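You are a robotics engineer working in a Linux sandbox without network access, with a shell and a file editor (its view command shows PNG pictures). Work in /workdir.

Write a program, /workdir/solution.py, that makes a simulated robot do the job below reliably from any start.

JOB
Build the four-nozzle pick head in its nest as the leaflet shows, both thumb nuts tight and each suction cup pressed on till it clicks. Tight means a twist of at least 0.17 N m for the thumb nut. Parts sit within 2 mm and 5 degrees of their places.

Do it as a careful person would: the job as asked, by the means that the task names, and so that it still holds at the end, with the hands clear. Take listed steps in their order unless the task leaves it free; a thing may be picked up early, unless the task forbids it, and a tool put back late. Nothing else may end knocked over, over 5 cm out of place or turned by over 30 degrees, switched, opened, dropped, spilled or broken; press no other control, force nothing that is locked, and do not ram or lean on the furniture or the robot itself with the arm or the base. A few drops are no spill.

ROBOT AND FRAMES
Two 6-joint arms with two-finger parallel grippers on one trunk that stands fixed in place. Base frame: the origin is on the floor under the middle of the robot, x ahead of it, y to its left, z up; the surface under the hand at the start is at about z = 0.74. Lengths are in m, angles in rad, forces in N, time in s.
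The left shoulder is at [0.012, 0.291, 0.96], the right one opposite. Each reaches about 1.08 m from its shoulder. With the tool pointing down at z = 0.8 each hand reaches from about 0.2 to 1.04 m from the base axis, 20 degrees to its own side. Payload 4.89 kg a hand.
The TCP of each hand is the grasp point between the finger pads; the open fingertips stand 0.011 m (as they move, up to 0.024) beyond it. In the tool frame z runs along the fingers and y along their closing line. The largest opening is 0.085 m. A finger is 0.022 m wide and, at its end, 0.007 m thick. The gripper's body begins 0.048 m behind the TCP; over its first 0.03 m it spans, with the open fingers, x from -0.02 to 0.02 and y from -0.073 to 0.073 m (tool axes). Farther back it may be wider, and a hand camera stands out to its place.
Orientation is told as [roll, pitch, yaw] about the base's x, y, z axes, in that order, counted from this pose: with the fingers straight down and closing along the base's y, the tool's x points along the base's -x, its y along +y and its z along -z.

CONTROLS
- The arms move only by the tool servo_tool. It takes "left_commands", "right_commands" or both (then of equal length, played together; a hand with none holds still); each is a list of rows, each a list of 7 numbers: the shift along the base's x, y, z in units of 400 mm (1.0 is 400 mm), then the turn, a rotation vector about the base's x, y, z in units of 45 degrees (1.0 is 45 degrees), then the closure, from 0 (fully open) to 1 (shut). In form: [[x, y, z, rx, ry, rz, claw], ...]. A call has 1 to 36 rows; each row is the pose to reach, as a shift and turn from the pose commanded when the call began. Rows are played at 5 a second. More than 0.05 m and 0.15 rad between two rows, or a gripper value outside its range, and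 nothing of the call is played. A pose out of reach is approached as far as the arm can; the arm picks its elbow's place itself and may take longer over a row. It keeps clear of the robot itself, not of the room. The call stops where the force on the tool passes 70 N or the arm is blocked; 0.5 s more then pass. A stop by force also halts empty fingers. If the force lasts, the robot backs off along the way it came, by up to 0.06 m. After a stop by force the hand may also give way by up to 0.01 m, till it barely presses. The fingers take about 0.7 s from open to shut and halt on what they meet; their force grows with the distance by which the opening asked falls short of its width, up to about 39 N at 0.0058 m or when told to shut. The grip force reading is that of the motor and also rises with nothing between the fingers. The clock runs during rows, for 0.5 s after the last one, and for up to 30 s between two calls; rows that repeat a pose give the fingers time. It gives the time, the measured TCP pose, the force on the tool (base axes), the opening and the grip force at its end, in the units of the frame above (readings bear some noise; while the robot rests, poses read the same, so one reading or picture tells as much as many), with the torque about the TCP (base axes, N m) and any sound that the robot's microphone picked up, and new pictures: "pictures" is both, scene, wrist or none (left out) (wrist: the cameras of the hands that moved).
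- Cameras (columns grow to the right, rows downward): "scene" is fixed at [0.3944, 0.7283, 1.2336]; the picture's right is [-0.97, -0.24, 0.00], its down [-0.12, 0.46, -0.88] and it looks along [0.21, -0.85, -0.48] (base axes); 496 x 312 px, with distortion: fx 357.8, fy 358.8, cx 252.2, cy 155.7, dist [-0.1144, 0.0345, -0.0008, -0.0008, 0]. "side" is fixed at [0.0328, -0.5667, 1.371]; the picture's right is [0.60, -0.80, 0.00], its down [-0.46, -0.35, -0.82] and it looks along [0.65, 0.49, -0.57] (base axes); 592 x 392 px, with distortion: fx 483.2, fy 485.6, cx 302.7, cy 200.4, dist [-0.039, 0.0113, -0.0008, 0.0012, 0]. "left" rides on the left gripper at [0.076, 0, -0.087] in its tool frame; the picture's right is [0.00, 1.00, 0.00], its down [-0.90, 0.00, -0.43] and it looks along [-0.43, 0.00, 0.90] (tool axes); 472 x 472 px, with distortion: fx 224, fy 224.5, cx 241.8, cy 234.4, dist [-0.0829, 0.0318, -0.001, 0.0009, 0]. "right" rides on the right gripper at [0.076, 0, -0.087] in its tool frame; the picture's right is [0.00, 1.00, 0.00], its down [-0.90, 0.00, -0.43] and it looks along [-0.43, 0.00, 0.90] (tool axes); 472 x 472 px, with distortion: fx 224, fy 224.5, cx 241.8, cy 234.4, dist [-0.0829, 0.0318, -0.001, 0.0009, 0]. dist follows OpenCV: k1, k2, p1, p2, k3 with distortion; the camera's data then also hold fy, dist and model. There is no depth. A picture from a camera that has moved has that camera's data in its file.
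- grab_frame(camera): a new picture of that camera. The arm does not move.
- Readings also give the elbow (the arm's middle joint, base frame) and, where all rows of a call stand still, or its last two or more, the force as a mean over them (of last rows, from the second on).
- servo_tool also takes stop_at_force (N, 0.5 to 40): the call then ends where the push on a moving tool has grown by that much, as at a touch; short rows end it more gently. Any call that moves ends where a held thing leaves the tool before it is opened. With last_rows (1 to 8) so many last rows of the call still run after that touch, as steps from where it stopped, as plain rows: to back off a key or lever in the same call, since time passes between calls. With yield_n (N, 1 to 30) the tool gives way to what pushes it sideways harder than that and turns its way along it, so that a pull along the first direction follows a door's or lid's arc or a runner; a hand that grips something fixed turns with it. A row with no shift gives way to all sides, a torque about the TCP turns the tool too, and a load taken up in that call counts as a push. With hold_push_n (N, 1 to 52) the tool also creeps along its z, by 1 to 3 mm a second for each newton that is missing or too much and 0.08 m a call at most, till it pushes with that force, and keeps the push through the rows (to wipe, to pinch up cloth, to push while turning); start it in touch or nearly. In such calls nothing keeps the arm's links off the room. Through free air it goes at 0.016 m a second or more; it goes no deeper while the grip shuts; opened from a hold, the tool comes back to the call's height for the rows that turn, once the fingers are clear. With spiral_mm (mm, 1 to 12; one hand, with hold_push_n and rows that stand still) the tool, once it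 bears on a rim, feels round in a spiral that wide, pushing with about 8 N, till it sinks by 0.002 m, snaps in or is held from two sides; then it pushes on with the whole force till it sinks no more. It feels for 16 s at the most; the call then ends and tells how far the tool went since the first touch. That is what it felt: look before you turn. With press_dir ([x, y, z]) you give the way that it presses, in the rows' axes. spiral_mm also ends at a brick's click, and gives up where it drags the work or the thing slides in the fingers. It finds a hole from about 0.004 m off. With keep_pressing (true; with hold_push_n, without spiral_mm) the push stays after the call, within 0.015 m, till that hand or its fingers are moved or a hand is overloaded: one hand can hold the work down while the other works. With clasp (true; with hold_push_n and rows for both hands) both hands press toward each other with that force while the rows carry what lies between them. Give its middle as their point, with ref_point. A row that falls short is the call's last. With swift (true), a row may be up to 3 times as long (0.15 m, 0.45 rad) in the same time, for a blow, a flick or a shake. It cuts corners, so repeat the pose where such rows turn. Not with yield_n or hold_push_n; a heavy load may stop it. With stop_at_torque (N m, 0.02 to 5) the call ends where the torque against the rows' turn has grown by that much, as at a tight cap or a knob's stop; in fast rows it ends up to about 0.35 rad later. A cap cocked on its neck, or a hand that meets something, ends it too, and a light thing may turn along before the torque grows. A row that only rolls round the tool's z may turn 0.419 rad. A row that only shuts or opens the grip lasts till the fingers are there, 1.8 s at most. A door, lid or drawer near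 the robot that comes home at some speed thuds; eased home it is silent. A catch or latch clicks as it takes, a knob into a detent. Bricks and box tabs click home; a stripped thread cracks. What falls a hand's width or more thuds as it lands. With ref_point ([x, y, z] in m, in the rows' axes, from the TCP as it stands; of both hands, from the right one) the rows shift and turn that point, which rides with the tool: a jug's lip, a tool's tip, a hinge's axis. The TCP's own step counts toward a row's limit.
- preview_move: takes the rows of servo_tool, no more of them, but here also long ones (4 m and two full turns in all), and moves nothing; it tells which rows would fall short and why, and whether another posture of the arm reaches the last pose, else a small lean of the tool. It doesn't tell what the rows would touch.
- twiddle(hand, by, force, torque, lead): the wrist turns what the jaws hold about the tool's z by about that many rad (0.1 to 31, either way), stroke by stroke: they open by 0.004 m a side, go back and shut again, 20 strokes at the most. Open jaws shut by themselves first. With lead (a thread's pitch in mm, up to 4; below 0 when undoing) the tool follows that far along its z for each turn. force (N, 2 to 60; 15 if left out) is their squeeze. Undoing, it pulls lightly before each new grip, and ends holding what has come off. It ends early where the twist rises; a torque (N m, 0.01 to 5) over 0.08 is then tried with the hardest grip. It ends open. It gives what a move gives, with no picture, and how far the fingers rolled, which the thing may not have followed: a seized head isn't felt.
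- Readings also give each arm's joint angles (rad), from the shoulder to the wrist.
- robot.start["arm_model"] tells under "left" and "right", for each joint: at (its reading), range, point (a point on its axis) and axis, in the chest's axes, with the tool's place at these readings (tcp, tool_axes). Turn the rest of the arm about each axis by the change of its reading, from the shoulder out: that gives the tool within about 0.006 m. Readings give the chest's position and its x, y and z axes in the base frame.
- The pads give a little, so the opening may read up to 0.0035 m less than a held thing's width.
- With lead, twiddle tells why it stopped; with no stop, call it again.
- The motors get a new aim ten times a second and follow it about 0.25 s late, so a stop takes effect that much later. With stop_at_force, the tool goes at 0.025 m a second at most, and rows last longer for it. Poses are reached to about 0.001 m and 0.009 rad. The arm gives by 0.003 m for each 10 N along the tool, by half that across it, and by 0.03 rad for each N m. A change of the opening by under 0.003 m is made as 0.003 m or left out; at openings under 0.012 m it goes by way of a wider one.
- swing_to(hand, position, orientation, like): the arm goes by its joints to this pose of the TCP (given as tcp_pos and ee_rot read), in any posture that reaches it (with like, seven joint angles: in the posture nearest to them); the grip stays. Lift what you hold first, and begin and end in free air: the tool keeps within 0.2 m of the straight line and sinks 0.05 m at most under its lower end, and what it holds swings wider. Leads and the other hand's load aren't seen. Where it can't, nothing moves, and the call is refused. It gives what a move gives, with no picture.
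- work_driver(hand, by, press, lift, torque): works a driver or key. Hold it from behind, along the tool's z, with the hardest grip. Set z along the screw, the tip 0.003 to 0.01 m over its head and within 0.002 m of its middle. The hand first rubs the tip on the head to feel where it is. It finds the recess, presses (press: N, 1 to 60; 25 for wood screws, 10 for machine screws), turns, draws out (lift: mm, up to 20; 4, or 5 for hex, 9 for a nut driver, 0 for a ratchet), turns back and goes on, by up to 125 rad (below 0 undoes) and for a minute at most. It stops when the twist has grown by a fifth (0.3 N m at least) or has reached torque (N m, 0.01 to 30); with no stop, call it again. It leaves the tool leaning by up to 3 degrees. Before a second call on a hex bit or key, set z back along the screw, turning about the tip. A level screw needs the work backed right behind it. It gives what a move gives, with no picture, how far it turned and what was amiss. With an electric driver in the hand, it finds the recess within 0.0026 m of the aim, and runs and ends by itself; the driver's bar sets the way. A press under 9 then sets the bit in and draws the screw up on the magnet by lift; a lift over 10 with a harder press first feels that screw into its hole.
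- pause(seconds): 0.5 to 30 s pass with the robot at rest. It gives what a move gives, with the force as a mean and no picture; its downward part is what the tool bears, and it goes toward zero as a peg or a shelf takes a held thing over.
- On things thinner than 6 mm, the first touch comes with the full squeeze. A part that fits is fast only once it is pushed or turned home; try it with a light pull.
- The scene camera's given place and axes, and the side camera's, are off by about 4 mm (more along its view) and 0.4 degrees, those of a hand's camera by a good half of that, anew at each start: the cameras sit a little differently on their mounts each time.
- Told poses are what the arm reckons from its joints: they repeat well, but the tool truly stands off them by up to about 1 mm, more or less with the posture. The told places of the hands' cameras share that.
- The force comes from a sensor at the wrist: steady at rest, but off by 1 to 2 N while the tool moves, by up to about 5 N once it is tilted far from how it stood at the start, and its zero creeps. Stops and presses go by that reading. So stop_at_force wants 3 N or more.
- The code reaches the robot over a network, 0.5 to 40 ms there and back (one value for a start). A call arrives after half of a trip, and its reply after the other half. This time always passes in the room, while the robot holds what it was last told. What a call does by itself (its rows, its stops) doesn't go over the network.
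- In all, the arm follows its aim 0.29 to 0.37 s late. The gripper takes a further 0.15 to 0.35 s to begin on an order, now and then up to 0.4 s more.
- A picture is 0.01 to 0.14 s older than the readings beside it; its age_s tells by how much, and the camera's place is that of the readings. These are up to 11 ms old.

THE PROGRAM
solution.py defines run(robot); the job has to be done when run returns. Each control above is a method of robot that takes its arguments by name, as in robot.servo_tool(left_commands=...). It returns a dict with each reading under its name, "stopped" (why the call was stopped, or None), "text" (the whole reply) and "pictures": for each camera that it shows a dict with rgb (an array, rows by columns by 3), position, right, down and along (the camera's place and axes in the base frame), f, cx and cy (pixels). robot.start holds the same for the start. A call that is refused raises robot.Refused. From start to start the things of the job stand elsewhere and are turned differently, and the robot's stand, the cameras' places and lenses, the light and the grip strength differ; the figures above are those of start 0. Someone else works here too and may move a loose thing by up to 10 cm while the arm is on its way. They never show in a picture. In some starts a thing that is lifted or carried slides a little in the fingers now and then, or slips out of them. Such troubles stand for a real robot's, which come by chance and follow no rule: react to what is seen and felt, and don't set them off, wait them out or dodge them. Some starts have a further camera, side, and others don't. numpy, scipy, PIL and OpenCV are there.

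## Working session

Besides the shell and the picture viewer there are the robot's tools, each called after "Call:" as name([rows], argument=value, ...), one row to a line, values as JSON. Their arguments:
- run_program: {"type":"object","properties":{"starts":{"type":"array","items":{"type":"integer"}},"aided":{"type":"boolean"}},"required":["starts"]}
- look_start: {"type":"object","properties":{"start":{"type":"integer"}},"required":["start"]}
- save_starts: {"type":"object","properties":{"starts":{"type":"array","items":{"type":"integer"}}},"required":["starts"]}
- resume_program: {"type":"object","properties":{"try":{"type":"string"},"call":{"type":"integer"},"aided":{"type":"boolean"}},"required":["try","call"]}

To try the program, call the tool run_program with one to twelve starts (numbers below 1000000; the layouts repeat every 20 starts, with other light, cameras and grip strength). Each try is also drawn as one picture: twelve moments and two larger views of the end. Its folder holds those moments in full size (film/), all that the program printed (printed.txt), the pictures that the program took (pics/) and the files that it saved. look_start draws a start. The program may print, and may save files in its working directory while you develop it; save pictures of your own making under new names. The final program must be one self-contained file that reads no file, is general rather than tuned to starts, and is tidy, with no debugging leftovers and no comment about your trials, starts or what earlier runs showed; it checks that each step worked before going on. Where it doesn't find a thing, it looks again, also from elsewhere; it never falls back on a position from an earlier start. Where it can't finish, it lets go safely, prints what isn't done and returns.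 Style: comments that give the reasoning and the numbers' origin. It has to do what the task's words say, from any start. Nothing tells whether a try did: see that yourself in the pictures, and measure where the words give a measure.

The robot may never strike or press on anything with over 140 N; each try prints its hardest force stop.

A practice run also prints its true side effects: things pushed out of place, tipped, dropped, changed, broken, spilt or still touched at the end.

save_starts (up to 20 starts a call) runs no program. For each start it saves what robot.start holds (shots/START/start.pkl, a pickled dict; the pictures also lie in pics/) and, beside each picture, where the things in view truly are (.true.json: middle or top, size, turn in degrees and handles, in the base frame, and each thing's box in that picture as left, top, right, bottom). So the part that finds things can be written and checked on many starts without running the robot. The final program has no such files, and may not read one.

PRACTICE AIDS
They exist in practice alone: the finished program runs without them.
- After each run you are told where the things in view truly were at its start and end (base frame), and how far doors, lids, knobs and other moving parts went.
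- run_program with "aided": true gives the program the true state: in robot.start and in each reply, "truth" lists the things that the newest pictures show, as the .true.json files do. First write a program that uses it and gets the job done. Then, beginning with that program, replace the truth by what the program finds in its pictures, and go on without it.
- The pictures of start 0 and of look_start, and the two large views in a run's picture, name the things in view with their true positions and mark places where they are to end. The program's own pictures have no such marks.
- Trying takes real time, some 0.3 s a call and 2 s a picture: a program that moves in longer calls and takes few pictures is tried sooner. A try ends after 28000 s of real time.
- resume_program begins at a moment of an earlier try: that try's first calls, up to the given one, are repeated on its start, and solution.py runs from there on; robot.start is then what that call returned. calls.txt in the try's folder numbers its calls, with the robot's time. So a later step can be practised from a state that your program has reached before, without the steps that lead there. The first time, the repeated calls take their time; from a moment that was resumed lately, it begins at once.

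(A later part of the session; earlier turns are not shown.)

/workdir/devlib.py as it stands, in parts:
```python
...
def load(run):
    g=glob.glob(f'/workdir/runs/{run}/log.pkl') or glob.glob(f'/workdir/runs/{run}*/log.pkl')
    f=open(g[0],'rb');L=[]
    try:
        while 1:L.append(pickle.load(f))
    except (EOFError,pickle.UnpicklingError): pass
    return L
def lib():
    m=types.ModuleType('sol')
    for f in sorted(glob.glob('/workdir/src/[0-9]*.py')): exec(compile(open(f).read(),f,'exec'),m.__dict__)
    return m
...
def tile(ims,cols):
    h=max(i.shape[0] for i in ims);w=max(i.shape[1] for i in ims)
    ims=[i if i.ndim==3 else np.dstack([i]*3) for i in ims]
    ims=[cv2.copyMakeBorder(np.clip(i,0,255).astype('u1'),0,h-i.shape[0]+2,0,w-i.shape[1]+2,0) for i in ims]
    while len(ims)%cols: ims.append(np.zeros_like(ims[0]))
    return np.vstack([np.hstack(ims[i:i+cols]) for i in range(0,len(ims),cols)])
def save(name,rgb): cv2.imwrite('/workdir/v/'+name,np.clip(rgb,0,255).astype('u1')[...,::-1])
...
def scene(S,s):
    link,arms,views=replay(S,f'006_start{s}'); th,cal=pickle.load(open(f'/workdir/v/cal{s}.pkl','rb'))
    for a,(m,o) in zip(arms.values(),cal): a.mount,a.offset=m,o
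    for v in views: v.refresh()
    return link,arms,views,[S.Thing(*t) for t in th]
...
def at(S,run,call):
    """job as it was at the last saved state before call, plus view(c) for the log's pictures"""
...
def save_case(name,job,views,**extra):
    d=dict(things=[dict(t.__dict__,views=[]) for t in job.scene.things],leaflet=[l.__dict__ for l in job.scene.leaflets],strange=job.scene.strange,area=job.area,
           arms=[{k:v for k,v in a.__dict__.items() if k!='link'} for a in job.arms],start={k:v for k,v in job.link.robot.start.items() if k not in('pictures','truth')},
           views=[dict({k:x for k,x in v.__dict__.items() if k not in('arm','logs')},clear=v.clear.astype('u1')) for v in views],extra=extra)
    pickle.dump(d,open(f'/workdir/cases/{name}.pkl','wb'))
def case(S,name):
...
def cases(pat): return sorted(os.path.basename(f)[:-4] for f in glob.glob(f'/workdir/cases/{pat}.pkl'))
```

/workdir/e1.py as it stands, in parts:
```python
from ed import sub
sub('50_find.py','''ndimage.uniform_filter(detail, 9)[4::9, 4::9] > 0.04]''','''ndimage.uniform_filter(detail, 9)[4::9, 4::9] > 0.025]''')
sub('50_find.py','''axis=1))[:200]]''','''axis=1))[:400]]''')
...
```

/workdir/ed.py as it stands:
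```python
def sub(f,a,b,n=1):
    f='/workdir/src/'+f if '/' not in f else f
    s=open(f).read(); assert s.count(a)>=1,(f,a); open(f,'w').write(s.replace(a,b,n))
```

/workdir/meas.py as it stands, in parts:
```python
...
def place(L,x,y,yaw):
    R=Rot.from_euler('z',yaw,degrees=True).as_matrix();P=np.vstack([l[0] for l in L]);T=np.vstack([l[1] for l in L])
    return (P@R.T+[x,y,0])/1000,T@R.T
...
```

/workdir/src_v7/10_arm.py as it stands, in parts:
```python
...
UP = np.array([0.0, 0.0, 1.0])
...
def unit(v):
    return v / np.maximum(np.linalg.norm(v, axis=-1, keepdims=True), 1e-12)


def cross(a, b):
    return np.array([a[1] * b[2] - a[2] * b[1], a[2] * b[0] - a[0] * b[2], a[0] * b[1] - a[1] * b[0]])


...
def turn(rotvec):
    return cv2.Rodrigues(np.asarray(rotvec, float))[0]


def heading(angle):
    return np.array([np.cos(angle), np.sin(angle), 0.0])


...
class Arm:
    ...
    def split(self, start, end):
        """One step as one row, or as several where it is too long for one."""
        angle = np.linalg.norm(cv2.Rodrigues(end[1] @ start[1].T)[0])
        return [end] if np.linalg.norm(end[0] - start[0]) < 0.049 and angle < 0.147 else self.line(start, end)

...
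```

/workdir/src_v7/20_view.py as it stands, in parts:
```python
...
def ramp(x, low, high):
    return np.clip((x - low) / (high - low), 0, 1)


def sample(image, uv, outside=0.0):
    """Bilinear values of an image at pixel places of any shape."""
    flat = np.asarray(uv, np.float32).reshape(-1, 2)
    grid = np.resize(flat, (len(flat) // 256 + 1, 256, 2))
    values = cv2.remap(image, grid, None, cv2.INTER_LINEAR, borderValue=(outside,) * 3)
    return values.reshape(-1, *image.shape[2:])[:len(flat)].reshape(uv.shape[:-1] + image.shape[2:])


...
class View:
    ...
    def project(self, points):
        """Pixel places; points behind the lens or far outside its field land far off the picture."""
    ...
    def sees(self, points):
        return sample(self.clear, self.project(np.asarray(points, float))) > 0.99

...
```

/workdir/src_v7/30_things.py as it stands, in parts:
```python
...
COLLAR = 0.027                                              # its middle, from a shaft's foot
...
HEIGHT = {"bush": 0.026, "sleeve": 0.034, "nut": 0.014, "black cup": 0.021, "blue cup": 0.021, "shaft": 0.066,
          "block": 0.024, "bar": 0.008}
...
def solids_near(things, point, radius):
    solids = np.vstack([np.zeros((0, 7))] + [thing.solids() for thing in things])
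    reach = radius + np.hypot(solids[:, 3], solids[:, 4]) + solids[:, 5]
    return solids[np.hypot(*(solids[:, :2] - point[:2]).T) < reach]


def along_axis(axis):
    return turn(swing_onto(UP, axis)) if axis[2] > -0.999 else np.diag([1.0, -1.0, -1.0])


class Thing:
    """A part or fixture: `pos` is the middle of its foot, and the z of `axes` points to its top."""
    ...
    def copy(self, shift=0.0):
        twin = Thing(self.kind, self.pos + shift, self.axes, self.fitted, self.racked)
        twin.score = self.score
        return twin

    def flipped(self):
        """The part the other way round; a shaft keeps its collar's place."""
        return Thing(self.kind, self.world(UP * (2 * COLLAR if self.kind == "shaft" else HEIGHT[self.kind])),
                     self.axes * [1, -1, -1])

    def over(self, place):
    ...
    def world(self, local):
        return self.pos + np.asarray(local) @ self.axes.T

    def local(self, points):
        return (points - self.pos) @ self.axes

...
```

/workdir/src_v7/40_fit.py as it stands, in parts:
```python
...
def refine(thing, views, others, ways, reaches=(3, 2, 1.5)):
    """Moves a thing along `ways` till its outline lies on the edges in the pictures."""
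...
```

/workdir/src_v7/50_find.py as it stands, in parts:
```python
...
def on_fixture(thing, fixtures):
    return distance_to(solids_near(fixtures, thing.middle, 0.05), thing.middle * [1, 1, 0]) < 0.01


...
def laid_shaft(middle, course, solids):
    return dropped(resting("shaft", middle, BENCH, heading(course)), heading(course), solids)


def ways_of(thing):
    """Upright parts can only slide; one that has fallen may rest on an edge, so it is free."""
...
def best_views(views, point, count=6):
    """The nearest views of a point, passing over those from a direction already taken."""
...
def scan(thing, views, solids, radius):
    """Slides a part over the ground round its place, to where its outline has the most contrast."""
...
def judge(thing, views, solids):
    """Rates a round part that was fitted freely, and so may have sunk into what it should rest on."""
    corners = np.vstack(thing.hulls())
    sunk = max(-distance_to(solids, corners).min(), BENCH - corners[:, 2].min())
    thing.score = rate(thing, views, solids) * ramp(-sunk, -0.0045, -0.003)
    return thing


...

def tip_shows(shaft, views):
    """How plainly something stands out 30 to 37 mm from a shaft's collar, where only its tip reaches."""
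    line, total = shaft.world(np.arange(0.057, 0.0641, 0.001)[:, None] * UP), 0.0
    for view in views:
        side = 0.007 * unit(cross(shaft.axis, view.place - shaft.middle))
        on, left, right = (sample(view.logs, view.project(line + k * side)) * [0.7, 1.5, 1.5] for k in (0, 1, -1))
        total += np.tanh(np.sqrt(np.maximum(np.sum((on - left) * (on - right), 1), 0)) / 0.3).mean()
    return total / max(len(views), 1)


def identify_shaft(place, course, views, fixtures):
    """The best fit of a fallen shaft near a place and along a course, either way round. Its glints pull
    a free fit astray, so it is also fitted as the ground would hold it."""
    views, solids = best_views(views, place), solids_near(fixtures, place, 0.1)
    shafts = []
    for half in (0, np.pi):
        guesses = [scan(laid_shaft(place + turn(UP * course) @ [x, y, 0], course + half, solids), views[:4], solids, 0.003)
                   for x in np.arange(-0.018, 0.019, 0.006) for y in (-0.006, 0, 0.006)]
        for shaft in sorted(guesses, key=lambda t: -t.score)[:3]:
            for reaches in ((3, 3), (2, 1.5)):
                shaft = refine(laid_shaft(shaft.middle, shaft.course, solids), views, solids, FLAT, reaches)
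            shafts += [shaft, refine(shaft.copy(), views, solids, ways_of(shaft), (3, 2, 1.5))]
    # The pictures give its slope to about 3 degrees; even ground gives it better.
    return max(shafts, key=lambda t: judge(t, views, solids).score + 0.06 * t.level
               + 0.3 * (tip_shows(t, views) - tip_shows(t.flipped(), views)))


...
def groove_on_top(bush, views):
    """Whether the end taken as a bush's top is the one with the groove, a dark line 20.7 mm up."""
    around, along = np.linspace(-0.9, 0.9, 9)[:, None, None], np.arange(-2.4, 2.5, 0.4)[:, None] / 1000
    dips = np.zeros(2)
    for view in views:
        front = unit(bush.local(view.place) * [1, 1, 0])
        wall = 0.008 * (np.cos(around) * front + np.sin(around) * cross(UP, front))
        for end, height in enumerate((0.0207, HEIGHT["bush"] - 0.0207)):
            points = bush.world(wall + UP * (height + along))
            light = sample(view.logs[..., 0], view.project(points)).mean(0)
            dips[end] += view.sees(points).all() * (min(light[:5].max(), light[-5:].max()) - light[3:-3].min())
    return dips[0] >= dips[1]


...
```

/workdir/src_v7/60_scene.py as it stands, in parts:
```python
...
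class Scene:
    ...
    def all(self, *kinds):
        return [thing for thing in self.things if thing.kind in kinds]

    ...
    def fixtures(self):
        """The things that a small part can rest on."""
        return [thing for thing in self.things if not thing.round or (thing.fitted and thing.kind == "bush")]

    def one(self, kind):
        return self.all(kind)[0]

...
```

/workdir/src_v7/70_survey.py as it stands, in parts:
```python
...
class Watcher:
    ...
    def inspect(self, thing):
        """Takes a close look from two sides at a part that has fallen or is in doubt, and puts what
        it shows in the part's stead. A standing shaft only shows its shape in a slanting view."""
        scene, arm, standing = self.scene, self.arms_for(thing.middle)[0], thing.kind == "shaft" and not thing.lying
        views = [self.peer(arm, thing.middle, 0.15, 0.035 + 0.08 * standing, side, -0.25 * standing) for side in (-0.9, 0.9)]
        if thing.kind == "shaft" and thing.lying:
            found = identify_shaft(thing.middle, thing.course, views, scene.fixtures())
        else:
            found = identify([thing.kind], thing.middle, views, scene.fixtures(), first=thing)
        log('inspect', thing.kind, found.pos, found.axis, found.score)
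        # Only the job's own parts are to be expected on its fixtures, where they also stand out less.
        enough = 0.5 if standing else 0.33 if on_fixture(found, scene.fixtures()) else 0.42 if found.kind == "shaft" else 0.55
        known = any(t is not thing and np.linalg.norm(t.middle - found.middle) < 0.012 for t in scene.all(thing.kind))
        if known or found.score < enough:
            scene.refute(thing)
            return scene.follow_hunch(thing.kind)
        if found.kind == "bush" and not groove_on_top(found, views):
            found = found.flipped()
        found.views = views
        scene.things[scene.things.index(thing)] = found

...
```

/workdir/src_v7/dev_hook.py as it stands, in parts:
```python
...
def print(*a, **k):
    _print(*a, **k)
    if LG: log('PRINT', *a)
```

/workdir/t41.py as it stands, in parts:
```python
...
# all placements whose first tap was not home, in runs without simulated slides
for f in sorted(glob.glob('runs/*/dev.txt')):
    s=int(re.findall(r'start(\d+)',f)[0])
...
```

```bash
cd /workdir && ls cases | wc -l; ls cases | sed 's/[0-9_]*\.pkl//' | sort | uniq -c; du -sh runs; df -h . | tail -1; grep -H "inspect shaft" runs/*/dev.txt | grep -v "\[-\?0 -\?0 1\]" | sed 's/runs\///; s/\/dev.txt//' | cut -c1-130 | wc -l;  grep -H "inspect shaft" runs/*/dev.txt | grep -v "\[-\?0 -\?0 1\]" | sed 's/runs\///; s/\/dev.txt//' | cut -c1-130
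```

```text
62
      8 bar
      7 block
      8 bluecup
      7 nut
     32 shaft
8.5G	runs
/dev/vda        252G   11G   71G  13% /
102
014_start1019:#230 171s inspect shaft [0.748 0.082 0.739] [0.446 -0.866 0.227] 0.598
014_start1019:#248 237s inspect shaft [0.747 0.098 0.75] [0.417 -0.9 -0.125] 0.602
016_start103:#312 76s inspect shaft [0.811 -0.622 0.733] [0.001 0.992 0.122] 0
016_start103:#343 97s inspect shaft [0.811 -0.605 0.746] [0.011 0.998 -0.068] 0.265
016_start103:#347 97s inspect shaft [0.804 -0.633 0.747] [0.108 0.994 -0] 0.309
019_start2005:#401 131s inspect shaft [0.901 -0.571 0.746] [0.004 -0.964 -0.264] 0
019_start2005:#405 131s inspect shaft [0.903 -0.643 0.731] [0.006 0.99 0.14] 0
019_start2005:#436 159s inspect shaft [0.899 -0.128 0.753] [-0.37 -0.916 -0.156] 0.686
019_start2005:#449 164s inspect shaft [0.899 -0.129 0.753] [-0.373 -0.92 -0.124] 0.673
019_start2005:#469 169s inspect shaft [0.881 -0.12 0.747] [-0.25 -0.968 0] 0.79
019_start2005:#514 176s inspect shaft [0.902 -0.599 0.747] [0.23 0.948 -0.219] 0
019_start2005:#545 183s inspect shaft [0.868 -0.033 0.747] [0 -1 0] 0.768
019_start2005:#567 192s inspect shaft [0.545 0.023 0.747] [-0.005 -1 0] 0.61
020_start2001:#312 36s inspect shaft [0.602 -0.028 0.777] [-0.045 0.929 0.368] 0.439
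020_start2001:#329 51s inspect shaft [0.512 0 0.747] [0.355 -0.935 0] 0.591
020_start2001:#344 53s inspect shaft [0.538 0.015 0.747] [-1 -0.031 0] 0.562
020_start2005:#208 22s inspect shaft [0.69 -0.008 0.777] [0.136 -0.973 0.184] 0.334
020_start2005:#220 44s inspect shaft [0.685 -0.031 0.794] [-0.168 -0.865 -0.473] 0.355
020_start2005:#266 80s inspect shaft [0.685 -0.09 0.792] [-0.173 0.87 -0.461] 0.356
020_start2005:#285 95s inspect shaft [0.675 -0.013 0.761] [0.004 -1 0] 0.216
020_start2005:#289 96s inspect shaft [0.675 -0.026 0.761] [-0.012 -1 0] 0.13
020_start2005:#293 97s inspect shaft [0.674 -0.008 0.761] [0.012 -1 0] 0.264
020_start2005:#398 153s inspect shaft [0.704 -0.106 0.793] [0.038 0.996 0.079] 0.341
020_start2005:#403 153s inspect shaft [0.702 -0.045 0.795] [0.077 -0.986 -0.148] 0.437
020_start2005:#434 173s inspect shaft [0.676 -0.11 0.762] [-0.02 1 -0] 0.375
020_start2005:#449 186s inspect shaft [0.675 -0.111 0.761] [0.002 1 -0] 0.318
020_start2010:#253 33s inspect shaft [0.577 -0.022 0.762] [-0.005 -1 0] 0.166
020_start2010:#258 34s inspect shaft [0.611 -0.099 0.803] [0.166 0.89 -0.425] 0.372
020_start2010:#271 47s inspect shaft [0.523 0.084 0.747] [-0.436 -0.9 0] 0.726
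020_start2010:#293 59s inspect shaft [0.498 0.128 0.747] [-0.434 -0.901 -0] 0.722
022_start3005:#176 30s inspect shaft [0.56 -0.014 0.747] [0.077 -0.997 -0] 0.591
022_start3005:#190 32s inspect shaft [0.548 0.005 0.747] [-0.485 -0.874 0] 0.634
022_start3005:#212 38s inspect shaft [0.531 -0.038 0.747] [-0.435 -0.9 -0] 0.656
022_start3010:#134 31s inspect shaft [0.605 -0.019 0.793] [0.037 -0.999 0] 0.204
022_start3010:#138 32s inspect shaft [0.606 -0.018 0.793] [-0.014 -1 0] 0.138
022_start3010:#175 47s inspect shaft [0.58 -0.01 0.785] [0.093 -0.985 -0.146] 0.358
022_start3010:#206 115s inspect shaft [0.718 0.098 0.747] [-0.023 -1 0] 0.784
022_start3010:#220 116s inspect shaft [0.479 0.147 0.747] [0.192 -0.981 0] 0.714
022_start3010:#248 119s inspect shaft [0.401 0.143 0.747] [-0.021 -1 0] 0.699
022_start3016:#191 30s inspect shaft [0.642 -0.01 0.747] [0.12 -0.993 0] 0.654
022_start3016:#228 47s inspect shaft [0.761 -0.214 0.781] [0.112 0.994 0] 0.218
022_start3016:#232 48s inspect shaft [0.752 -0.127 0.792] [0.262 0.965 0.011] 0.371
022_start3016:#238 49s inspect shaft [0.6 0.075 0.747] [0.193 0.981 -0] 0.76
022_start3016:#292 78s inspect shaft [0.725 -0.071 0.761] [-0.002 -1 0] 0.238
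022_start3016:#324 105s inspect shaft [0.822 0.575 0.747] [0.998 0.06 0] 0.297
022_start3016:#331 106s inspect shaft [0.724 -0.076 0.761] [-0.002 -1 0] 0.253
022_start3016:#362 126s inspect shaft [0.725 -0.163 0.761] [-0.007 1 0] 0.283
022_start3019:#173 40s inspect shaft [0.702 0.007 0.795] [0.284 -0.959 -0.022] 0.297
022_start3019:#212 43s inspect shaft [0.732 -0.126 0.752] [-0.108 0.906 0.41] 0.0271
022_start3019:#243 73s inspect shaft [0.599 0.059 0.747] [-0.962 0.272 0] 0.648
023_start2010:#173 36s inspect shaft [0.474 0.142 0.747] [-0.015 -1 0] 0.714
023_start2013:#256 84s inspect shaft [0.553 0.087 0.747] [0.164 -0.986 0] 0.63
023_start2016:#201 82s inspect shaft [0.662 -0.091 0.747] [-0.158 0.987 -0] 0.0189
023_start2016:#205 83s inspect shaft [0.754 -0.153 0.792] [0.062 0.998 -0.02] 0.431
023_start2016:#210 85s inspect shaft [0.725 -0.071 0.761] [-0.001 -1 0] 0.227
023_start2016:#215 86s inspect shaft [0.725 -0.067 0.761] [-0.002 -1 0] 0.28
023_start2016:#219 87s inspect shaft [0.766 -0.061 0.787] [-0.038 -0.984 0.172] 0.294
023_start3007:#159 42s inspect shaft [0.6 0.058 0.79] [0.059 -0.993 0.1] 0.358
023_start3013:#203 76s inspect shaft [0.685 -0.073 0.764] [-0.206 0.87 0.447] 0.0723
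023_start3013:#207 78s inspect shaft [0.705 0.03 0.747] [0.952 -0.306 0] 0.585
023_start3013:#221 79s inspect shaft [0.505 0.084 0.747] [0.497 -0.868 0] 0.566
023_start3013:#248 82s inspect shaft [0.552 0.113 0.747] [0.182 0.983 -0] 0.688
024_start2016:#222 56s inspect shaft [0.645 -0.015 0.747] [0.256 -0.967 -0] 0.541
024_start2016:#237 72s inspect shaft [0.644 -0.015 0.747] [0.26 -0.966 -0] 0.57
024_start3007:#220 63s inspect shaft [0.461 -0.018 0.747] [-0.001 1 0] 0.651
024_start3007:#247 65s inspect shaft [0.503 0.114 0.747] [-0.044 0.999 -0] 0.743
024_start3022:#158 38s inspect shaft [0.505 0.128 0.747] [0.408 0.913 -0] 0.636
024_start3022:#181 51s inspect shaft [0.519 0.132 0.747] [-0.219 -0.976 0] 0.647
024_start3022:#236 64s inspect shaft [0.507 0.105 0.747] [-0.082 -0.997 0] 0.652
024_start3029:#171 38s inspect shaft [0.434 -0.043 0.747] [0.236 -0.972 -0] 0.496
024_start3029:#186 47s inspect shaft [0.434 -0.043 0.747] [0.239 -0.971 -0] 0.498
024_start3034:#222 57s inspect shaft [0.476 -0.02 0.747] [0.199 0.98 0] 0.698
024_start3038:#220 67s inspect shaft [0.554 0.112 0.747] [0.269 0.963 0] 0.695
024_start3038:#247 69s inspect shaft [0.492 0.154 0.747] [0.094 -0.996 -0] 0.706
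024_start3038:#275 71s inspect shaft [0.413 0.193 0.747] [-1 -0.025 0] 0.608
024_start3038:#294 74s inspect shaft [0.331 0.193 0.748] [-0.999 0.033 0.037] 0.622
024_start3038:#330 78s inspect shaft [0.332 0.192 0.747] [-0.999 0.039 0] 0.564
024_start3038:#350 81s inspect shaft [0.331 0.192 0.753] [-0.99 0.014 -0.14] 0.525
024_start3038:#369 84s inspect shaft [0.369 0.166 0.747] [-0.998 -0.062 -0] 0.571
027_start2023:#206 70s inspect shaft [0.459 0.015 0.747] [0.995 -0.104 0] 0.564
027_start2023:#222 74s inspect shaft [0.507 -0.045 0.747] [-0.007 -1 0] 0.494
027_start2023:#237 100s inspect shaft [0.506 -0.045 0.747] [0.006 -1 0] 0.533
027_start2040:#251 120s inspect shaft [0.616 -0.013 0.783] [0.032 -0.974 0.223] 0.29
027_start2040:#255 122s inspect shaft [0.604 -0.102 0.793] [0.051 0.999 -0] 0.356
027_start2040:#273 161s inspect shaft [0.714 -0.151 0.747] [-0.987 0.163 0] 0.687
027_start2040:#287 164s inspect shaft [0.599 0.082 0.747] [0.839 -0.545 0] 0.686
027_start2040:#311 184s inspect shaft [0.538 0.059 0.747] [-0.991 0.132 -0] 0.579
027_start2040:#341 212s inspect shaft [0.532 0.058 0.747] [-0.986 0.165 0] 0.619
027_start2040:#371 233s inspect shaft [0.517 0.059 0.747] [-0.98 0.2 -0] 0.637
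027_start2040:#413 240s inspect shaft [0.478 0.157 0.747] [0.833 -0.553 -0] 0.666
027_start2051:#167 43s inspect shaft [0.725 0.14 0.761] [0.009 -1 -0] 0.257
027_start2051:#172 45s inspect shaft [0.586 0.157 0.747] [-0.736 -0.677 0] 0.666
027_start2051:#217 53s inspect shaft [0.722 0.302 0.765] [0.073 0.997 -0] 0.0369
027_start2051:#222 54s inspect shaft [0.476 0.145 0.747] [0.046 -0.999 0] 0.652
027_start2051:#237 56s inspect shaft [0.384 0.138 0.747] [0.494 -0.869 0] 0.563
027_start2051:#264 59s inspect shaft [0.431 0.19 0.747] [-0.246 0.969 -0] 0.603
027_start2055:#230 87s inspect shaft [0.511 0.075 0.747] [-0.256 0.967 0] 0.359
027_start2055:#236 88s inspect shaft [0.648 -0.565 0.749] [-0.978 -0.174 -0.115] 0.211
027_start2055:#240 90s inspect shaft [0.605 -0.003 0.792] [0.019 0.999 0.044] 0.463
027_start2055:#245 92s inspect shaft [0.612 0.01 0.798] [0.109 0.964 -0.243] 0.372
027_start2055:#262 131s inspect shaft [0.511 0.075 0.747] [-0.269 0.963 -0] 0.428
027_start2059:#192 51s inspect shaft [0.6 0.043 0.747] [0.304 -0.953 0] 0.573
```

```bash
cd /workdir && cat > t51.py <<'E'
# collect the close views of lying shafts as cases
from devlib import *
import re,collections
S=lib(); ev=collections.defaultdict(list)
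for f in sorted(glob.glob('runs/*/dev.txt')):
    for l in open(f):
        m=re.match(r'#(\d+) \d+s inspect shaft \[(.*?)\] \[(.*?)\] (\S+)',l)
        if m:
            p,a=np.array(m[2].split(),float),np.array(m[3].split(),float)
            if abs(a[2])<.9 and float(m[4])>0.32: ev[f.split('/')[1]].append((int(m[1]),p,a,float(m[4])))
for run,rows in ev.items():
    for c,p,a,s in rows:
        try:
            job,views,L=at(S,run,c); vs=views(c-5,c)[-2:]; del L
            save_case('ly_%s_%d'%(run.replace('_start','_'),c),job,vs,pos=p,axis=a,score=s)
        except Exception as e: print(run,c,e)
print(len(cases('ly_*')))
E
time python3 t51.py
cat > t52.py <<'E'
from devlib import *
S=lib(); ims=[]
for i,n in enumerate(cases('ly_*')):
    job,vs,e=case(S,n); t=S.Thing('shaft',e['pos'],S.along_axis(S.unit(e['axis'])))
    v=max(vs,key=lambda v:np.linalg.norm(np.diff(v.project(np.array([t.pos,t.world(S.UP*.066)])),axis=0)))
    a,b=v.project(t.world(S.UP*-0.012)),v.project(t.world(S.UP*0.078)); d=(b-a)/300; nn=np.array([-d[1],d[0]])
    M=np.array([[d[0],nn[0],a[0]-40*nn[0]],[d[1],nn[1],a[1]-40*nn[1]]])
    im=cv2.warpAffine(v.rgb.astype('f4'),M,(300,80),flags=cv2.INTER_CUBIC|cv2.WARP_INVERSE_MAP); im=np.clip(im*150/np.median(v.rgb[...,1][v.clear>0]),0,255).astype('u1').copy()
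    cv2.putText(im,'%d %s %.2f'%(i,n[3:],e['score']),(2,10),0,0.35,(255,255,0),1); ims.append(im)
save('a.png',tile(ims,5))
E
python3 t52.py
```

```text
73
real	0m11.859s
user	0m5.942s
sys	0m3.344s
```

View /workdir/v/a.png

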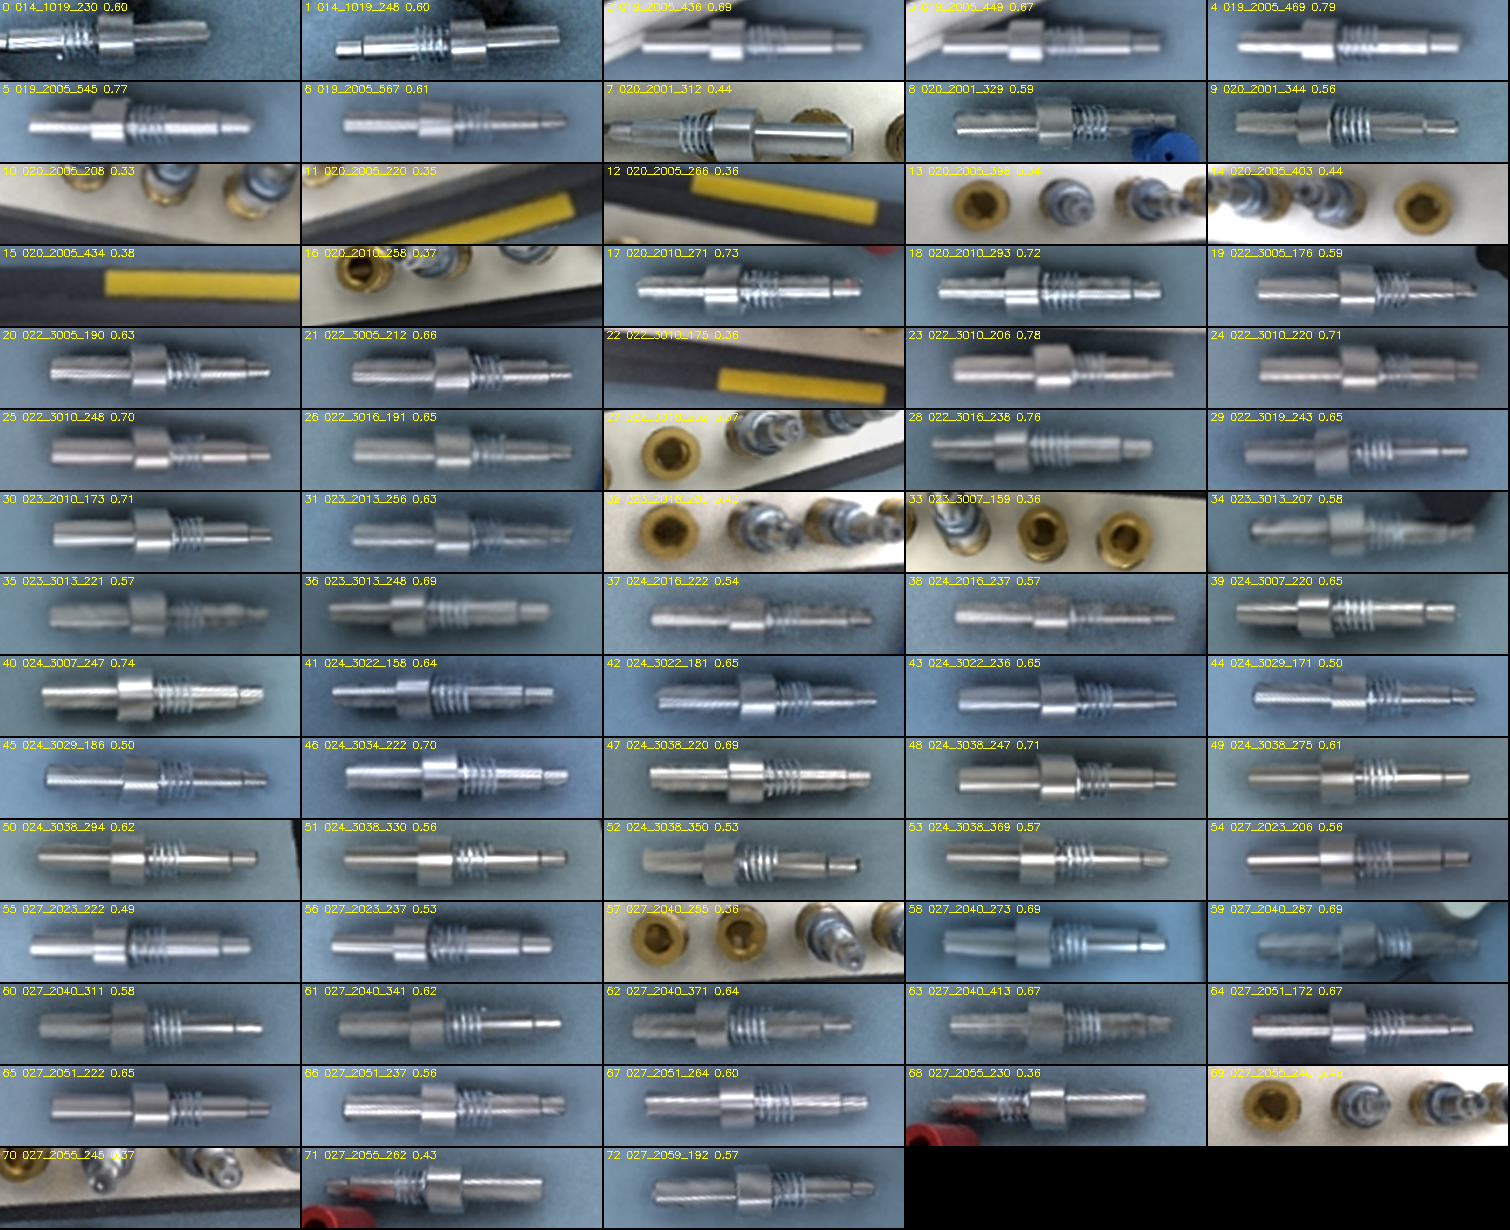

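```bash
cd /workdir && cat > t53.py <<'E'
from devlib import *
S=lib(); UP=S.UP
REV={0,1,7,68,71}; PH={10,11,12,13,14,15,16,22,27,32,33,57,69,70}
def spring(shaft,views,pitches):
    along=np.arange(0.0325,0.0435,0.0003); out=[]
    for view in views:
        front=S.unit(shaft.local(view.place)*[1,1,0]); around=np.linspace(-.7,.7,7)[:,None,None]
        wall=0.0045*(np.cos(around)*front+np.sin(around)*S.cross(UP,front))
        light=S.sample(view.logs[...,0],view.project(shaft.world(wall+UP*along[:,None])))
        w=np.hanning(len(along)+2)[1:-1]; light=(light-(light@w/w.sum())[:,None])*w
        out.append([np.abs(light@np.exp(2j*np.pi*along/p)).mean()/w.sum()*2 for p in pitches])
    return np.mean(out,0)
P=np.array([1.8,2.1,2.4,2.7,3.0,3.4])/1000
if __name__=='__main__':
  for i,n in enumerate(cases('ly_*')):
    job,vs,e=case(S,n); t=S.Thing('shaft',e['pos'],S.along_axis(S.unit(e['axis'])))
    print(i,'REV' if i in REV else 'PH ' if i in PH else '   ',(spring(t,vs,P)*1000).round(),(spring(t.flipped(),vs,P)*1000).round())
E
python3 t53.py
```

```text
0 REV [ 4.  4.  7. 11. 15. 19.] [29. 76. 95. 96. 89. 83.]
1 REV [ 4.  6. 10. 15. 18. 21.] [ 4.  6.  8.  9. 10. 11.]
2     [ 2.  8. 12. 13. 11. 13.] [1. 2. 2. 3. 5. 8.]
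3     [ 3.  6.  9. 10. 12. 18.] [1. 1. 2. 3. 5. 8.]
4     [ 7. 16. 16. 15. 19. 20.] [1. 3. 4. 4. 3. 5.]
5     [ 7. 15. 18. 17. 17. 20.] [ 2.  3.  5.  7.  8. 10.]
6     [ 7. 17. 24. 24. 22. 20.] [1. 2. 3. 4. 5. 5.]
7 REV [ 7. 10. 15. 22. 28. 33.] [1. 2. 4. 6. 7. 8.]
8     [29. 60. 58. 43. 33. 34.] [ 2.  4.  7. 11. 13. 15.]
9     [ 54. 130. 133.  92.  52.  28.] [ 2.  2.  4.  7.  8. 10.]
10 PH  [ 1.  2.  4.  7. 12. 17.] [0. 1. 1. 1. 1. 2.]
11 PH  [3. 3. 3. 4. 5. 5.] [3. 2. 3. 5. 6. 8.]
12 PH  [1. 2. 2. 3. 6. 6.] [1. 2. 3. 4. 6. 7.]
13 PH  [ 3.  8. 14. 22. 36. 58.] [ 7. 11. 14. 31. 48. 65.]
14 PH  [ 4.  7. 13. 19. 26. 41.] [ 4.  8. 15. 24. 36. 51.]
15 PH  [2. 2. 1. 1. 2. 3.] [ 2.  5.  9. 13. 19. 30.]
16 PH  [1. 1. 2. 4. 6. 8.] [ 2.  2.  3.  6.  8. 12.]
17     [18. 35. 32. 31. 29. 26.] [ 2.  3.  5.  7. 10. 14.]
18     [19. 34. 30. 34. 35. 35.] [ 2.  2.  4.  6.  9. 12.]
19     [18. 33. 30. 26. 22. 22.] [ 2.  2.  3.  5.  7. 10.]
20     [18. 35. 36. 43. 41. 35.] [2. 3. 5. 6. 6. 9.]
21     [22. 40. 38. 34. 43. 50.] [ 6.  7.  8.  9. 11. 12.]
22 PH  [ 2.  3.  5.  7.  9. 12.] [ 3.  6. 10. 16. 21. 28.]
23     [ 5. 10. 10. 10. 11. 16.] [3. 4. 5. 5. 6. 7.]
24     [ 6. 13. 13. 12. 13. 21.] [ 1.  2.  3.  5.  8. 10.]
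25     [ 4. 11. 14. 14. 12. 14.] [1. 2. 3. 5. 6. 6.]
26     [ 5. 14. 20. 22. 23. 24.] [1. 2. 2. 3. 4. 8.]
27 PH  [ 2.  5.  8. 13. 19. 27.] [ 4. 12. 17. 24. 29. 40.]
28     [11. 28. 27. 18. 14. 14.] [ 3.  4.  6.  7.  8. 10.]
29     [20. 48. 53. 39. 29. 32.] [2. 3. 4. 6. 8. 9.]
30     [18. 29. 28. 30. 32. 35.] [1. 5. 7. 7. 7. 5.]
31     [ 9. 15. 13. 10. 13. 24.] [1. 2. 3. 5. 6. 7.]
32 PH  [ 4. 11. 20. 31. 44. 56.] [ 4.  7.  9. 15. 22. 38.]
33 PH  [ 4.  8.  8. 20. 36. 50.] [ 6. 12. 21. 27. 33. 53.]
34     [ 6. 11. 11. 10.  9. 10.] [ 1.  2.  2.  3.  7. 11.]
35     [ 4.  9. 11. 14. 15. 11.] [2. 3. 3. 3. 4. 6.]
36     [ 9. 22. 23. 18. 17. 20.] [ 2.  3.  4.  5.  6. 10.]
37     [ 8. 18. 23. 24. 23. 24.] [ 3.  4.  4.  5.  7. 10.]
38     [ 7. 18. 24. 23. 22. 20.] [ 3.  4.  4.  4.  6. 10.]
39     [20. 48. 47. 32. 22. 26.] [1. 3. 3. 5. 7. 9.]
40     [14. 41. 45. 34. 25. 25.] [2. 5. 6. 4. 4. 4.]
41     [24. 54. 55. 40. 29. 34.] [ 3.  4.  6. 10. 14. 17.]
42     [18. 36. 37. 39. 42. 40.] [ 4.  5.  6.  6.  7. 10.]
43     [22. 42. 43. 34. 25. 22.] [3. 5. 5. 6. 6. 6.]
44     [21. 45. 57. 53. 40. 25.] [ 4.  3.  3.  6. 11. 15.]
45     [18. 41. 45. 35. 25. 19.] [ 4.  2.  3.  6. 10. 15.]
46     [23. 58. 61. 46. 33. 25.] [3. 4. 4. 5. 7. 8.]
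47     [25. 59. 59. 41. 28. 25.] [ 6.  3.  5.  7. 10. 14.]
48     [13. 29. 31. 32. 31. 31.] [ 2.  2.  3.  6.  9. 11.]
49     [42. 95. 92. 63. 48. 51.] [1. 1. 3. 3. 4. 5.]
50     [38. 79. 79. 59. 45. 43.] [2. 3. 3. 3. 5. 6.]
51     [35. 85. 92. 70. 50. 45.] [1. 2. 2. 3. 4. 4.]
52     [41. 83. 75. 46. 31. 32.] [1. 2. 2. 3. 4. 5.]
53     [44. 91. 91. 70. 60. 60.] [1. 2. 3. 3. 4. 6.]
54     [20. 35. 27. 22. 20. 20.] [2. 2. 3. 3. 4. 4.]
55     [11. 23. 27. 27. 28. 31.] [1. 2. 4. 5. 6. 7.]
56     [13. 26. 32. 34. 33. 30.] [1. 2. 5. 6. 8. 8.]
57 PH  [11. 12. 23. 37. 46. 45.] [ 4. 15. 29. 41. 51. 61.]
58     [22. 63. 66. 42. 23. 22.] [1. 3. 3. 4. 4. 4.]
59     [20. 33. 32. 36. 36. 35.] [1. 2. 2. 2. 3. 7.]
60     [37. 86. 86. 62. 41. 32.] [3. 4. 4. 5. 7. 9.]
61     [39. 88. 84. 50. 27. 33.] [ 2.  3.  3.  5.  8. 11.]
62     [36. 79. 75. 47. 31. 36.] [3. 2. 3. 5. 7. 9.]
63     [24. 41. 35. 28. 26. 24.] [ 2.  4.  5.  7. 10. 13.]
64     [20. 39. 37. 32. 28. 28.] [ 4. 10.  9.  8.  9. 13.]
65     [14. 26. 31. 31. 32. 36.] [2. 3. 5. 7. 9. 9.]
66     [15. 27. 31. 27. 25. 34.] [5. 5. 3. 3. 5. 7.]
67     [20. 54. 56. 41. 31. 27.] [ 2.  2.  3.  4.  7. 10.]
68 REV [ 5.  9. 10. 12. 18. 24.] [ 2.  3.  6. 10. 14. 14.]
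69 PH  [ 5. 12. 20. 28. 36. 44.] [ 5.  9. 16. 27. 34. 39.]
70 PH  [1. 3. 4. 5. 5. 7.] [ 6. 11. 20. 26. 29. 31.]
71 REV [ 4.  8. 11. 12. 14. 19.] [ 2.  3.  5.  6.  8. 10.]
72     [19. 31. 36. 39. 37. 31.] [2. 4. 5. 4. 4. 5.]
```

```bash
cd /workdir && cat > t54.py <<'E'
from t53 import *
import sys
k=int(sys.argv[1]); out={}; rng=np.random.default_rng(k)
for i,n in enumerate(cases('ly_*')):
    if i%2!=k: continue
    job,vs0,e=case(S,n); t=S.Thing('shaft',e['pos'],S.along_axis(S.unit(e['axis']))); fx=job.scene.fixtures(); out[i]=[]
    for r in range(3):
        course=t.course+rng.normal()*0.04*(r>0); place=t.middle+(r>0)*(S.heading(course)*rng.uniform(-.012,.012)+S.heading(course+1.57)*rng.normal()*.002)
        vs=S.best_views(vs0,place); solids=S.solids_near(fx,place,0.1); rows=[]
        for half in (0,np.pi):
            g=[S.scan(S.laid_shaft(place+S.turn(UP*course)@[x,y,0],course+half,solids),vs,solids,0.003) for x in np.arange(-0.018,0.019,0.006) for y in (-0.006,0,0.006)]
            for shaft in sorted(g,key=lambda t:-t.score)[:3]:
                for reaches in ((3,3),(2,1.5)): shaft=S.refine(S.laid_shaft(shaft.middle,shaft.course,solids),vs,solids,S.FLAT,reaches)
                for c in (shaft,S.refine(shaft.copy(),vs,solids,S.ways_of(shaft),(3,2,1.5))):
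                    PP=np.array([2.15,3.4])/1000
                    rows.append([S.judge(c,vs,solids).score,c.level,S.tip_shows(c,vs),S.tip_shows(c.flipped(),vs),*spring(c,vs,PP),*spring(c.flipped(),vs,PP),c.axis@t.axis,*(c.middle-t.middle),c.axis[2]])
        out[i].append(np.array(rows,float))
pickle.dump(out,open(f'v/ly{k}.pkl','wb'))
E
(python3 t54.py 0 & python3 t54.py 1; wait)
cat > t55.py <<'E'
from t53 import *
D={**pickle.load(open('v/ly0.pkl','rb')),**pickle.load(open('v/ly1.pkl','rb'))}
def sp(a,b): return np.clip((a-0.35*b)/0.008,0,1)
rules={'old':lambda r:r[:,0]+.06*r[:,1]+.3*(r[:,2]-r[:,3]),'plain':lambda r:r[:,0]+.06*r[:,1],
 'spring':lambda r:r[:,0]+.06*r[:,1]+.25*sp(r[:,4],r[:,5]),
 'both':lambda r:r[:,0]+.06*r[:,1]+.25*sp(r[:,4],r[:,5])-.15*r[:,3],
 'both2':lambda r:r[:,0]+.06*r[:,1]+.25*sp(r[:,4],r[:,5])+.12*(r[:,2]-r[:,3])}
for name,f in rules.items():
    m=[]
    for i in sorted(D):
        if i in PH: continue
        for r in D[i]:
            good=(r[:,8]>0)!=(i in REV); s=f(r); m.append((round(s[good].max()-s[~good].max(),2),i))
    print(name,sorted(m)[:16])
for i in sorted(D):
    r=D[i][0]; b=r[rules['both2'](r).argmax()]
    if i in PH or b[0]<.56 or sp(b[4],b[5])<.9: print(i,i in PH,round(b[0],2),round(sp(b[4],b[5]),2),b[9:].round(3))
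E
python3 t55.py
```

```text
old [(np.float64(-0.05), 71), (np.float64(-0.04), 41), (np.float64(-0.01), 68), (np.float64(-0.01), 68), (np.float64(0.05), 7), (np.float64(0.05), 7), (np.float64(0.08), 1), (np.float64(0.08), 56), (np.float64(0.09), 37), (np.float64(0.09), 45), (np.float64(0.09), 56), (np.float64(0.1), 71), (np.float64(0.11), 71), (np.float64(0.12), 26), (np.float64(0.12), 26), (np.float64(0.12), 38)]
plain [(np.float64(0.02), 7), (np.float64(0.02), 7), (np.float64(0.02), 45), (np.float64(0.02), 55), (np.float64(0.03), 54), (np.float64(0.03), 55), (np.float64(0.03), 55), (np.float64(0.03), 61), (np.float64(0.03), 66), (np.float64(0.03), 66), (np.float64(0.04), 51), (np.float64(0.04), 54), (np.float64(0.04), 66), (np.float64(0.05), 0), (np.float64(0.05), 7), (np.float64(0.05), 9)]
spring [(np.float64(0.02), 7), (np.float64(0.03), 7), (np.float64(0.1), 3), (np.float64(0.1), 3), (np.float64(0.11), 3), (np.float64(0.14), 41), (np.float64(0.2), 0), (np.float64(0.22), 23), (np.float64(0.22), 23), (np.float64(0.22), 23), (np.float64(0.23), 2), (np.float64(0.23), 2), (np.float64(0.23), 7), (np.float64(0.23), 35), (np.float64(0.23), 64), (np.float64(0.24), 2)]
both [(np.float64(0.08), 7), (np.float64(0.1), 7), (np.float64(0.13), 41), (np.float64(0.2), 3), (np.float64(0.21), 3), (np.float64(0.21), 3), (np.float64(0.25), 7), (np.float64(0.27), 1), (np.float64(0.28), 46), (np.float64(0.29), 23), (np.float64(0.29), 23), (np.float64(0.29), 31), (np.float64(0.29), 43), (np.float64(0.3), 9), (np.float64(0.3), 23), (np.float64(0.3), 35)]
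both2 [(np.float64(0.05), 7), (np.float64(0.05), 41), (np.float64(0.07), 7), (np.float64(0.24), 7), (np.float64(0.26), 3), (np.float64(0.27), 1), (np.float64(0.27), 3), (np.float64(0.27), 3), (np.float64(0.28), 23), (np.float64(0.28), 23), (np.float64(0.28), 43), (np.float64(0.29), 9), (np.float64(0.29), 9), (np.float64(0.29), 23), (np.float64(0.29), 31), (np.float64(0.29), 38)]
2 False 0.7 0.6 [-0.    -0.001 -0.     0.   ]
3 False 0.69 0.12 [-0.     0.    -0.002 -0.   ]
7 False 0.49 1.0 [ 0.001 -0.003  0.002  0.042]
10 True 0.36 0.0 [-0.002 -0.013  0.002 -0.22 ]
11 True 0.37 0.22 [-0.     0.003  0.001 -0.52 ]
12 True 0.35 0.0 [ 0.    -0.    -0.    -0.465]
13 True 0.39 0.0 [ 0.001  0.007 -0.002  0.   ]
14 True 0.39 0.0 [-0.    -0.002  0.003 -0.   ]
15 True 0.31 0.13 [-0.     0.012 -0.001 -0.   ]
16 True 0.35 0.62 [-0.005 -0.001  0.004  0.   ]
22 True 0.18 0.0 [-0.005 -0.017 -0.017  0.   ]
23 False 0.78 0.32 [0. 0. 0. 0.]
24 False 0.71 0.77 [-0.  0.  0.  0.]
25 False 0.7 0.88 [ 0.  0.  0. -0.]
27 True 0.34 0.0 [ 0.    -0.005  0.001  0.429]
31 False 0.63 0.46 [-0.  0.  0.  0.]
32 True 0.46 0.0 [-0.     0.     0.001 -0.046]
33 True 0.41 0.0 [ 0.002 -0.002 -0.     0.   ]
35 False 0.57 0.61 [-0.  0.  0. -0.]
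37 False 0.54 1.0 [-0. -0.  0.  0.]
44 False 0.49 1.0 [ 0.    -0.001  0.     0.   ]
45 False 0.5 1.0 [ 0. -0.  0.  0.]
51 False 0.55 1.0 [-0.  0.  0.  0.]
54 False 0.53 1.0 [ 0. -0.  0.  0.]
55 False 0.49 1.0 [-0.  0.  0. -0.]
56 False 0.53 1.0 [ 0.  0.  0. -0.]
57 True 0.4 0.0 [-0.    -0.008  0.    -0.   ]
68 False 0.51 1.0 [ 0.    -0.003  0.     0.   ]
69 True 0.46 0.0 [-0.001 -0.003  0.002  0.095]
70 True 0.44 0.0 [-0.01  -0.009  0.003 -0.   ]
```

```bash
cd /workdir && cat > e2.py <<'E'
from ed import sub
sub('50_find.py','''def tip_shows(shaft, views):
    """How plainly something stands out 30 to 37 mm from a shaft's collar, where only its tip reaches."""
    line, total = shaft.world(np.arange(0.057, 0.0641, 0.001)[:, None] * UP), 0.0
''','''def light_on_wall(part, view, radius, heights):
    """The light along nine lines that run up the side which a round part turns to a camera."""
    front, around = unit(part.local(view.place) * [1, 1, 0]), np.linspace(-0.8, 0.8, 9)[:, None, None]
    points = part.world(radius * (np.cos(around) * front + np.sin(around) * cross(UP, front)) + UP * heights[:, None])
    return view.sees(points).all() * sample(view.logs[..., 0], view.project(points))


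def spring_shows(shaft, views):
    """How plainly close views show the coils above a shaft's collar, from 0 to 1. They are 2.15 mm
    apart; single edges, which would also ripple at that pitch, do so more at a longer one."""
    heights = np.arange(0.0325, 0.0435, 0.0003)
    window = np.hanning(len(heights) + 2)[1:-1]
    window /= window.sum()
    light = np.vstack([light_on_wall(shaft, view, 0.0045, heights) for view in views] or [0 * heights])
    waves = window * (light - (light @ window)[:, None])
    fine, coarse = (2 * np.abs(waves @ np.exp(2j * np.pi * heights / pitch)).mean() for pitch in (0.00215, 0.0034))
    return ramp(fine - 0.35 * coarse, 0, 0.008)


def juts_out(shaft, views):
    """How plainly something stands out 3 to 10 mm beyond a shaft's foot, as its tip would if it lay
    the other way round its collar."""
    line, total = shaft.world(np.arange(-0.010, -0.0029, 0.001)[:, None] * UP), 0.0
''')
sub('50_find.py','''               + 0.3 * (tip_shows(t, views) - tip_shows(t.flipped(), views)))''','''               + 0.25 * spring_shows(t, views) - 0.15 * juts_out(t, views))''')
sub('50_find.py','''    around, along = np.linspace(-0.9, 0.9, 9)[:, None, None], np.arange(-2.4, 2.5, 0.4)[:, None] / 1000
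    dips = np.zeros(2)
    for view in views:
        front = unit(bush.local(view.place) * [1, 1, 0])
        wall = 0.008 * (np.cos(around) * front + np.sin(around) * cross(UP, front))
        for end, height in enumerate((0.0207, HEIGHT["bush"] - 0.0207)):
            points = bush.world(wall + UP * (height + along))
            light = sample(view.logs[..., 0], view.project(points)).mean(0)
            dips[end] += view.sees(points).all() * (min(light[:5].max(), light[-5:].max()) - light[3:-3].min())
''','''    dips = np.zeros(2)
    for view in views:
        for end, height in enumerate((0.0207, HEIGHT["bush"] - 0.0207)):
            light = light_on_wall(bush, view, 0.008, height + np.arange(-2.4, 2.5, 0.4) / 1000).mean(0)
            dips[end] += min(light[:5].max(), light[-5:].max()) - light[3:-3].min()
''')
sub('30_things.py','''        """The part the other way round; a shaft keeps its collar's place."""
        return Thing(self.kind, self.world(UP * (2 * COLLAR if self.kind == "shaft" else HEIGHT[self.kind])),
                     self.axes * [1, -1, -1])
''','''        """The part the other way round."""
        return Thing(self.kind, self.world(UP * HEIGHT[self.kind]), self.axes * [1, -1, -1])
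''')
sub('70_survey.py','''            found = identify_shaft(thing.middle, thing.course, views, scene.fixtures())
''','''            found = identify_shaft(thing.middle, thing.course, views, scene.fixtures())
            found.score += 0.15 * spring_shows(found, views)
''')
sub('70_survey.py','''        enough = 0.5 if standing else 0.33 if on_fixture(found, scene.fixtures()) else 0.42 if found.kind == "shaft" else 0.55
''','''        enough = 0.5 if found.kind == "shaft" else 0.33 if on_fixture(found, scene.fixtures()) else 0.55
''')
E
python3 e2.py; grep -n "flipped()" src/*.py; grep -n "groove" t*.py | head
cat > t56.py <<'E'
from devlib import *
import sys
S=lib(); REV={0,1,7,68,71}; PH={10,11,12,13,14,15,16,22,27,32,33,57,69,70}
for i,n in enumerate(cases('ly_*')):
    if i%2!=int(sys.argv[1]): continue
    job,vs,e=case(S,n); t=S.Thing('shaft',e['pos'],S.along_axis(S.unit(e['axis'])))
    f=S.identify_shaft(t.middle+t.axis*0.004,t.course,vs,job.scene.fixtures()); s=f.score+.15*S.spring_shows(f,vs)
    ok=(s<.5) if i in PH else (s>.5 and (f.axis@t.axis>0)!=(i in REV))
    print(i,'%.2f'%s,'' if ok else 'BAD',end=' | ')
E
(python3 t56.py 0 > v/o0 & python3 t56.py 1 > v/o1; wait); cat v/o0 v/o1
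```

```text
src/65_plan.py:56:    for part in (thing, thing.flipped())[:1 + (thing.kind == "sleeve" and thing.lying)]:
src/70_survey.py:172:            found = found.flipped()
t7.py:8:            vs=S.best_views(views,t.middle); r=S.groove_on_top(t,vs); print(s,r,S.groove_on_top.dips)
0 0.75  | 2 0.79  | 4 0.92  | 6 0.72  | 8 0.75  | 10 0.35  | 12 0.36  | 14 0.40  | 16 0.46  | 18 0.87  | 20 0.77  | 22 0.32  | 24 0.83  | 26 0.79  | 28 0.91  | 30 0.87  | 32 0.40  | 34 0.80  | 36 0.86  | 38 0.72  | 40 0.89  | 42 0.80  | 44 0.61  | 46 0.85  | 48 0.85  | 50 0.71  | 52 0.73  | 54 0.70  | 56 0.68  | 58 0.83  | 60 0.74  | 62 0.80  | 64 0.82  | 66 0.76  | 68 0.66  | 70 0.37  | 72 0.71  | 1 0.73  | 3 0.69  | 5 0.90  | 7 0.64  | 9 0.71  | 11 0.40  | 13 0.39  | 15 0.36  | 17 0.87  | 19 0.74  | 21 0.80  | 23 0.89  | 25 0.85  | 27 0.41  | 29 0.80  | 31 0.69  | 33 0.37  | 35 0.72  | 37 0.69  | 39 0.80  | 41 0.79  | 43 0.81  | 45 0.65  | 47 0.85  | 49 0.75  | 51 0.70  | 53 0.72  | 55 0.64  | 57 0.43  | 59 0.84  | 61 0.77  | 63 0.82  | 65 0.80  | 67 0.75  | 69 0.47  | 71 0.75  | 
```

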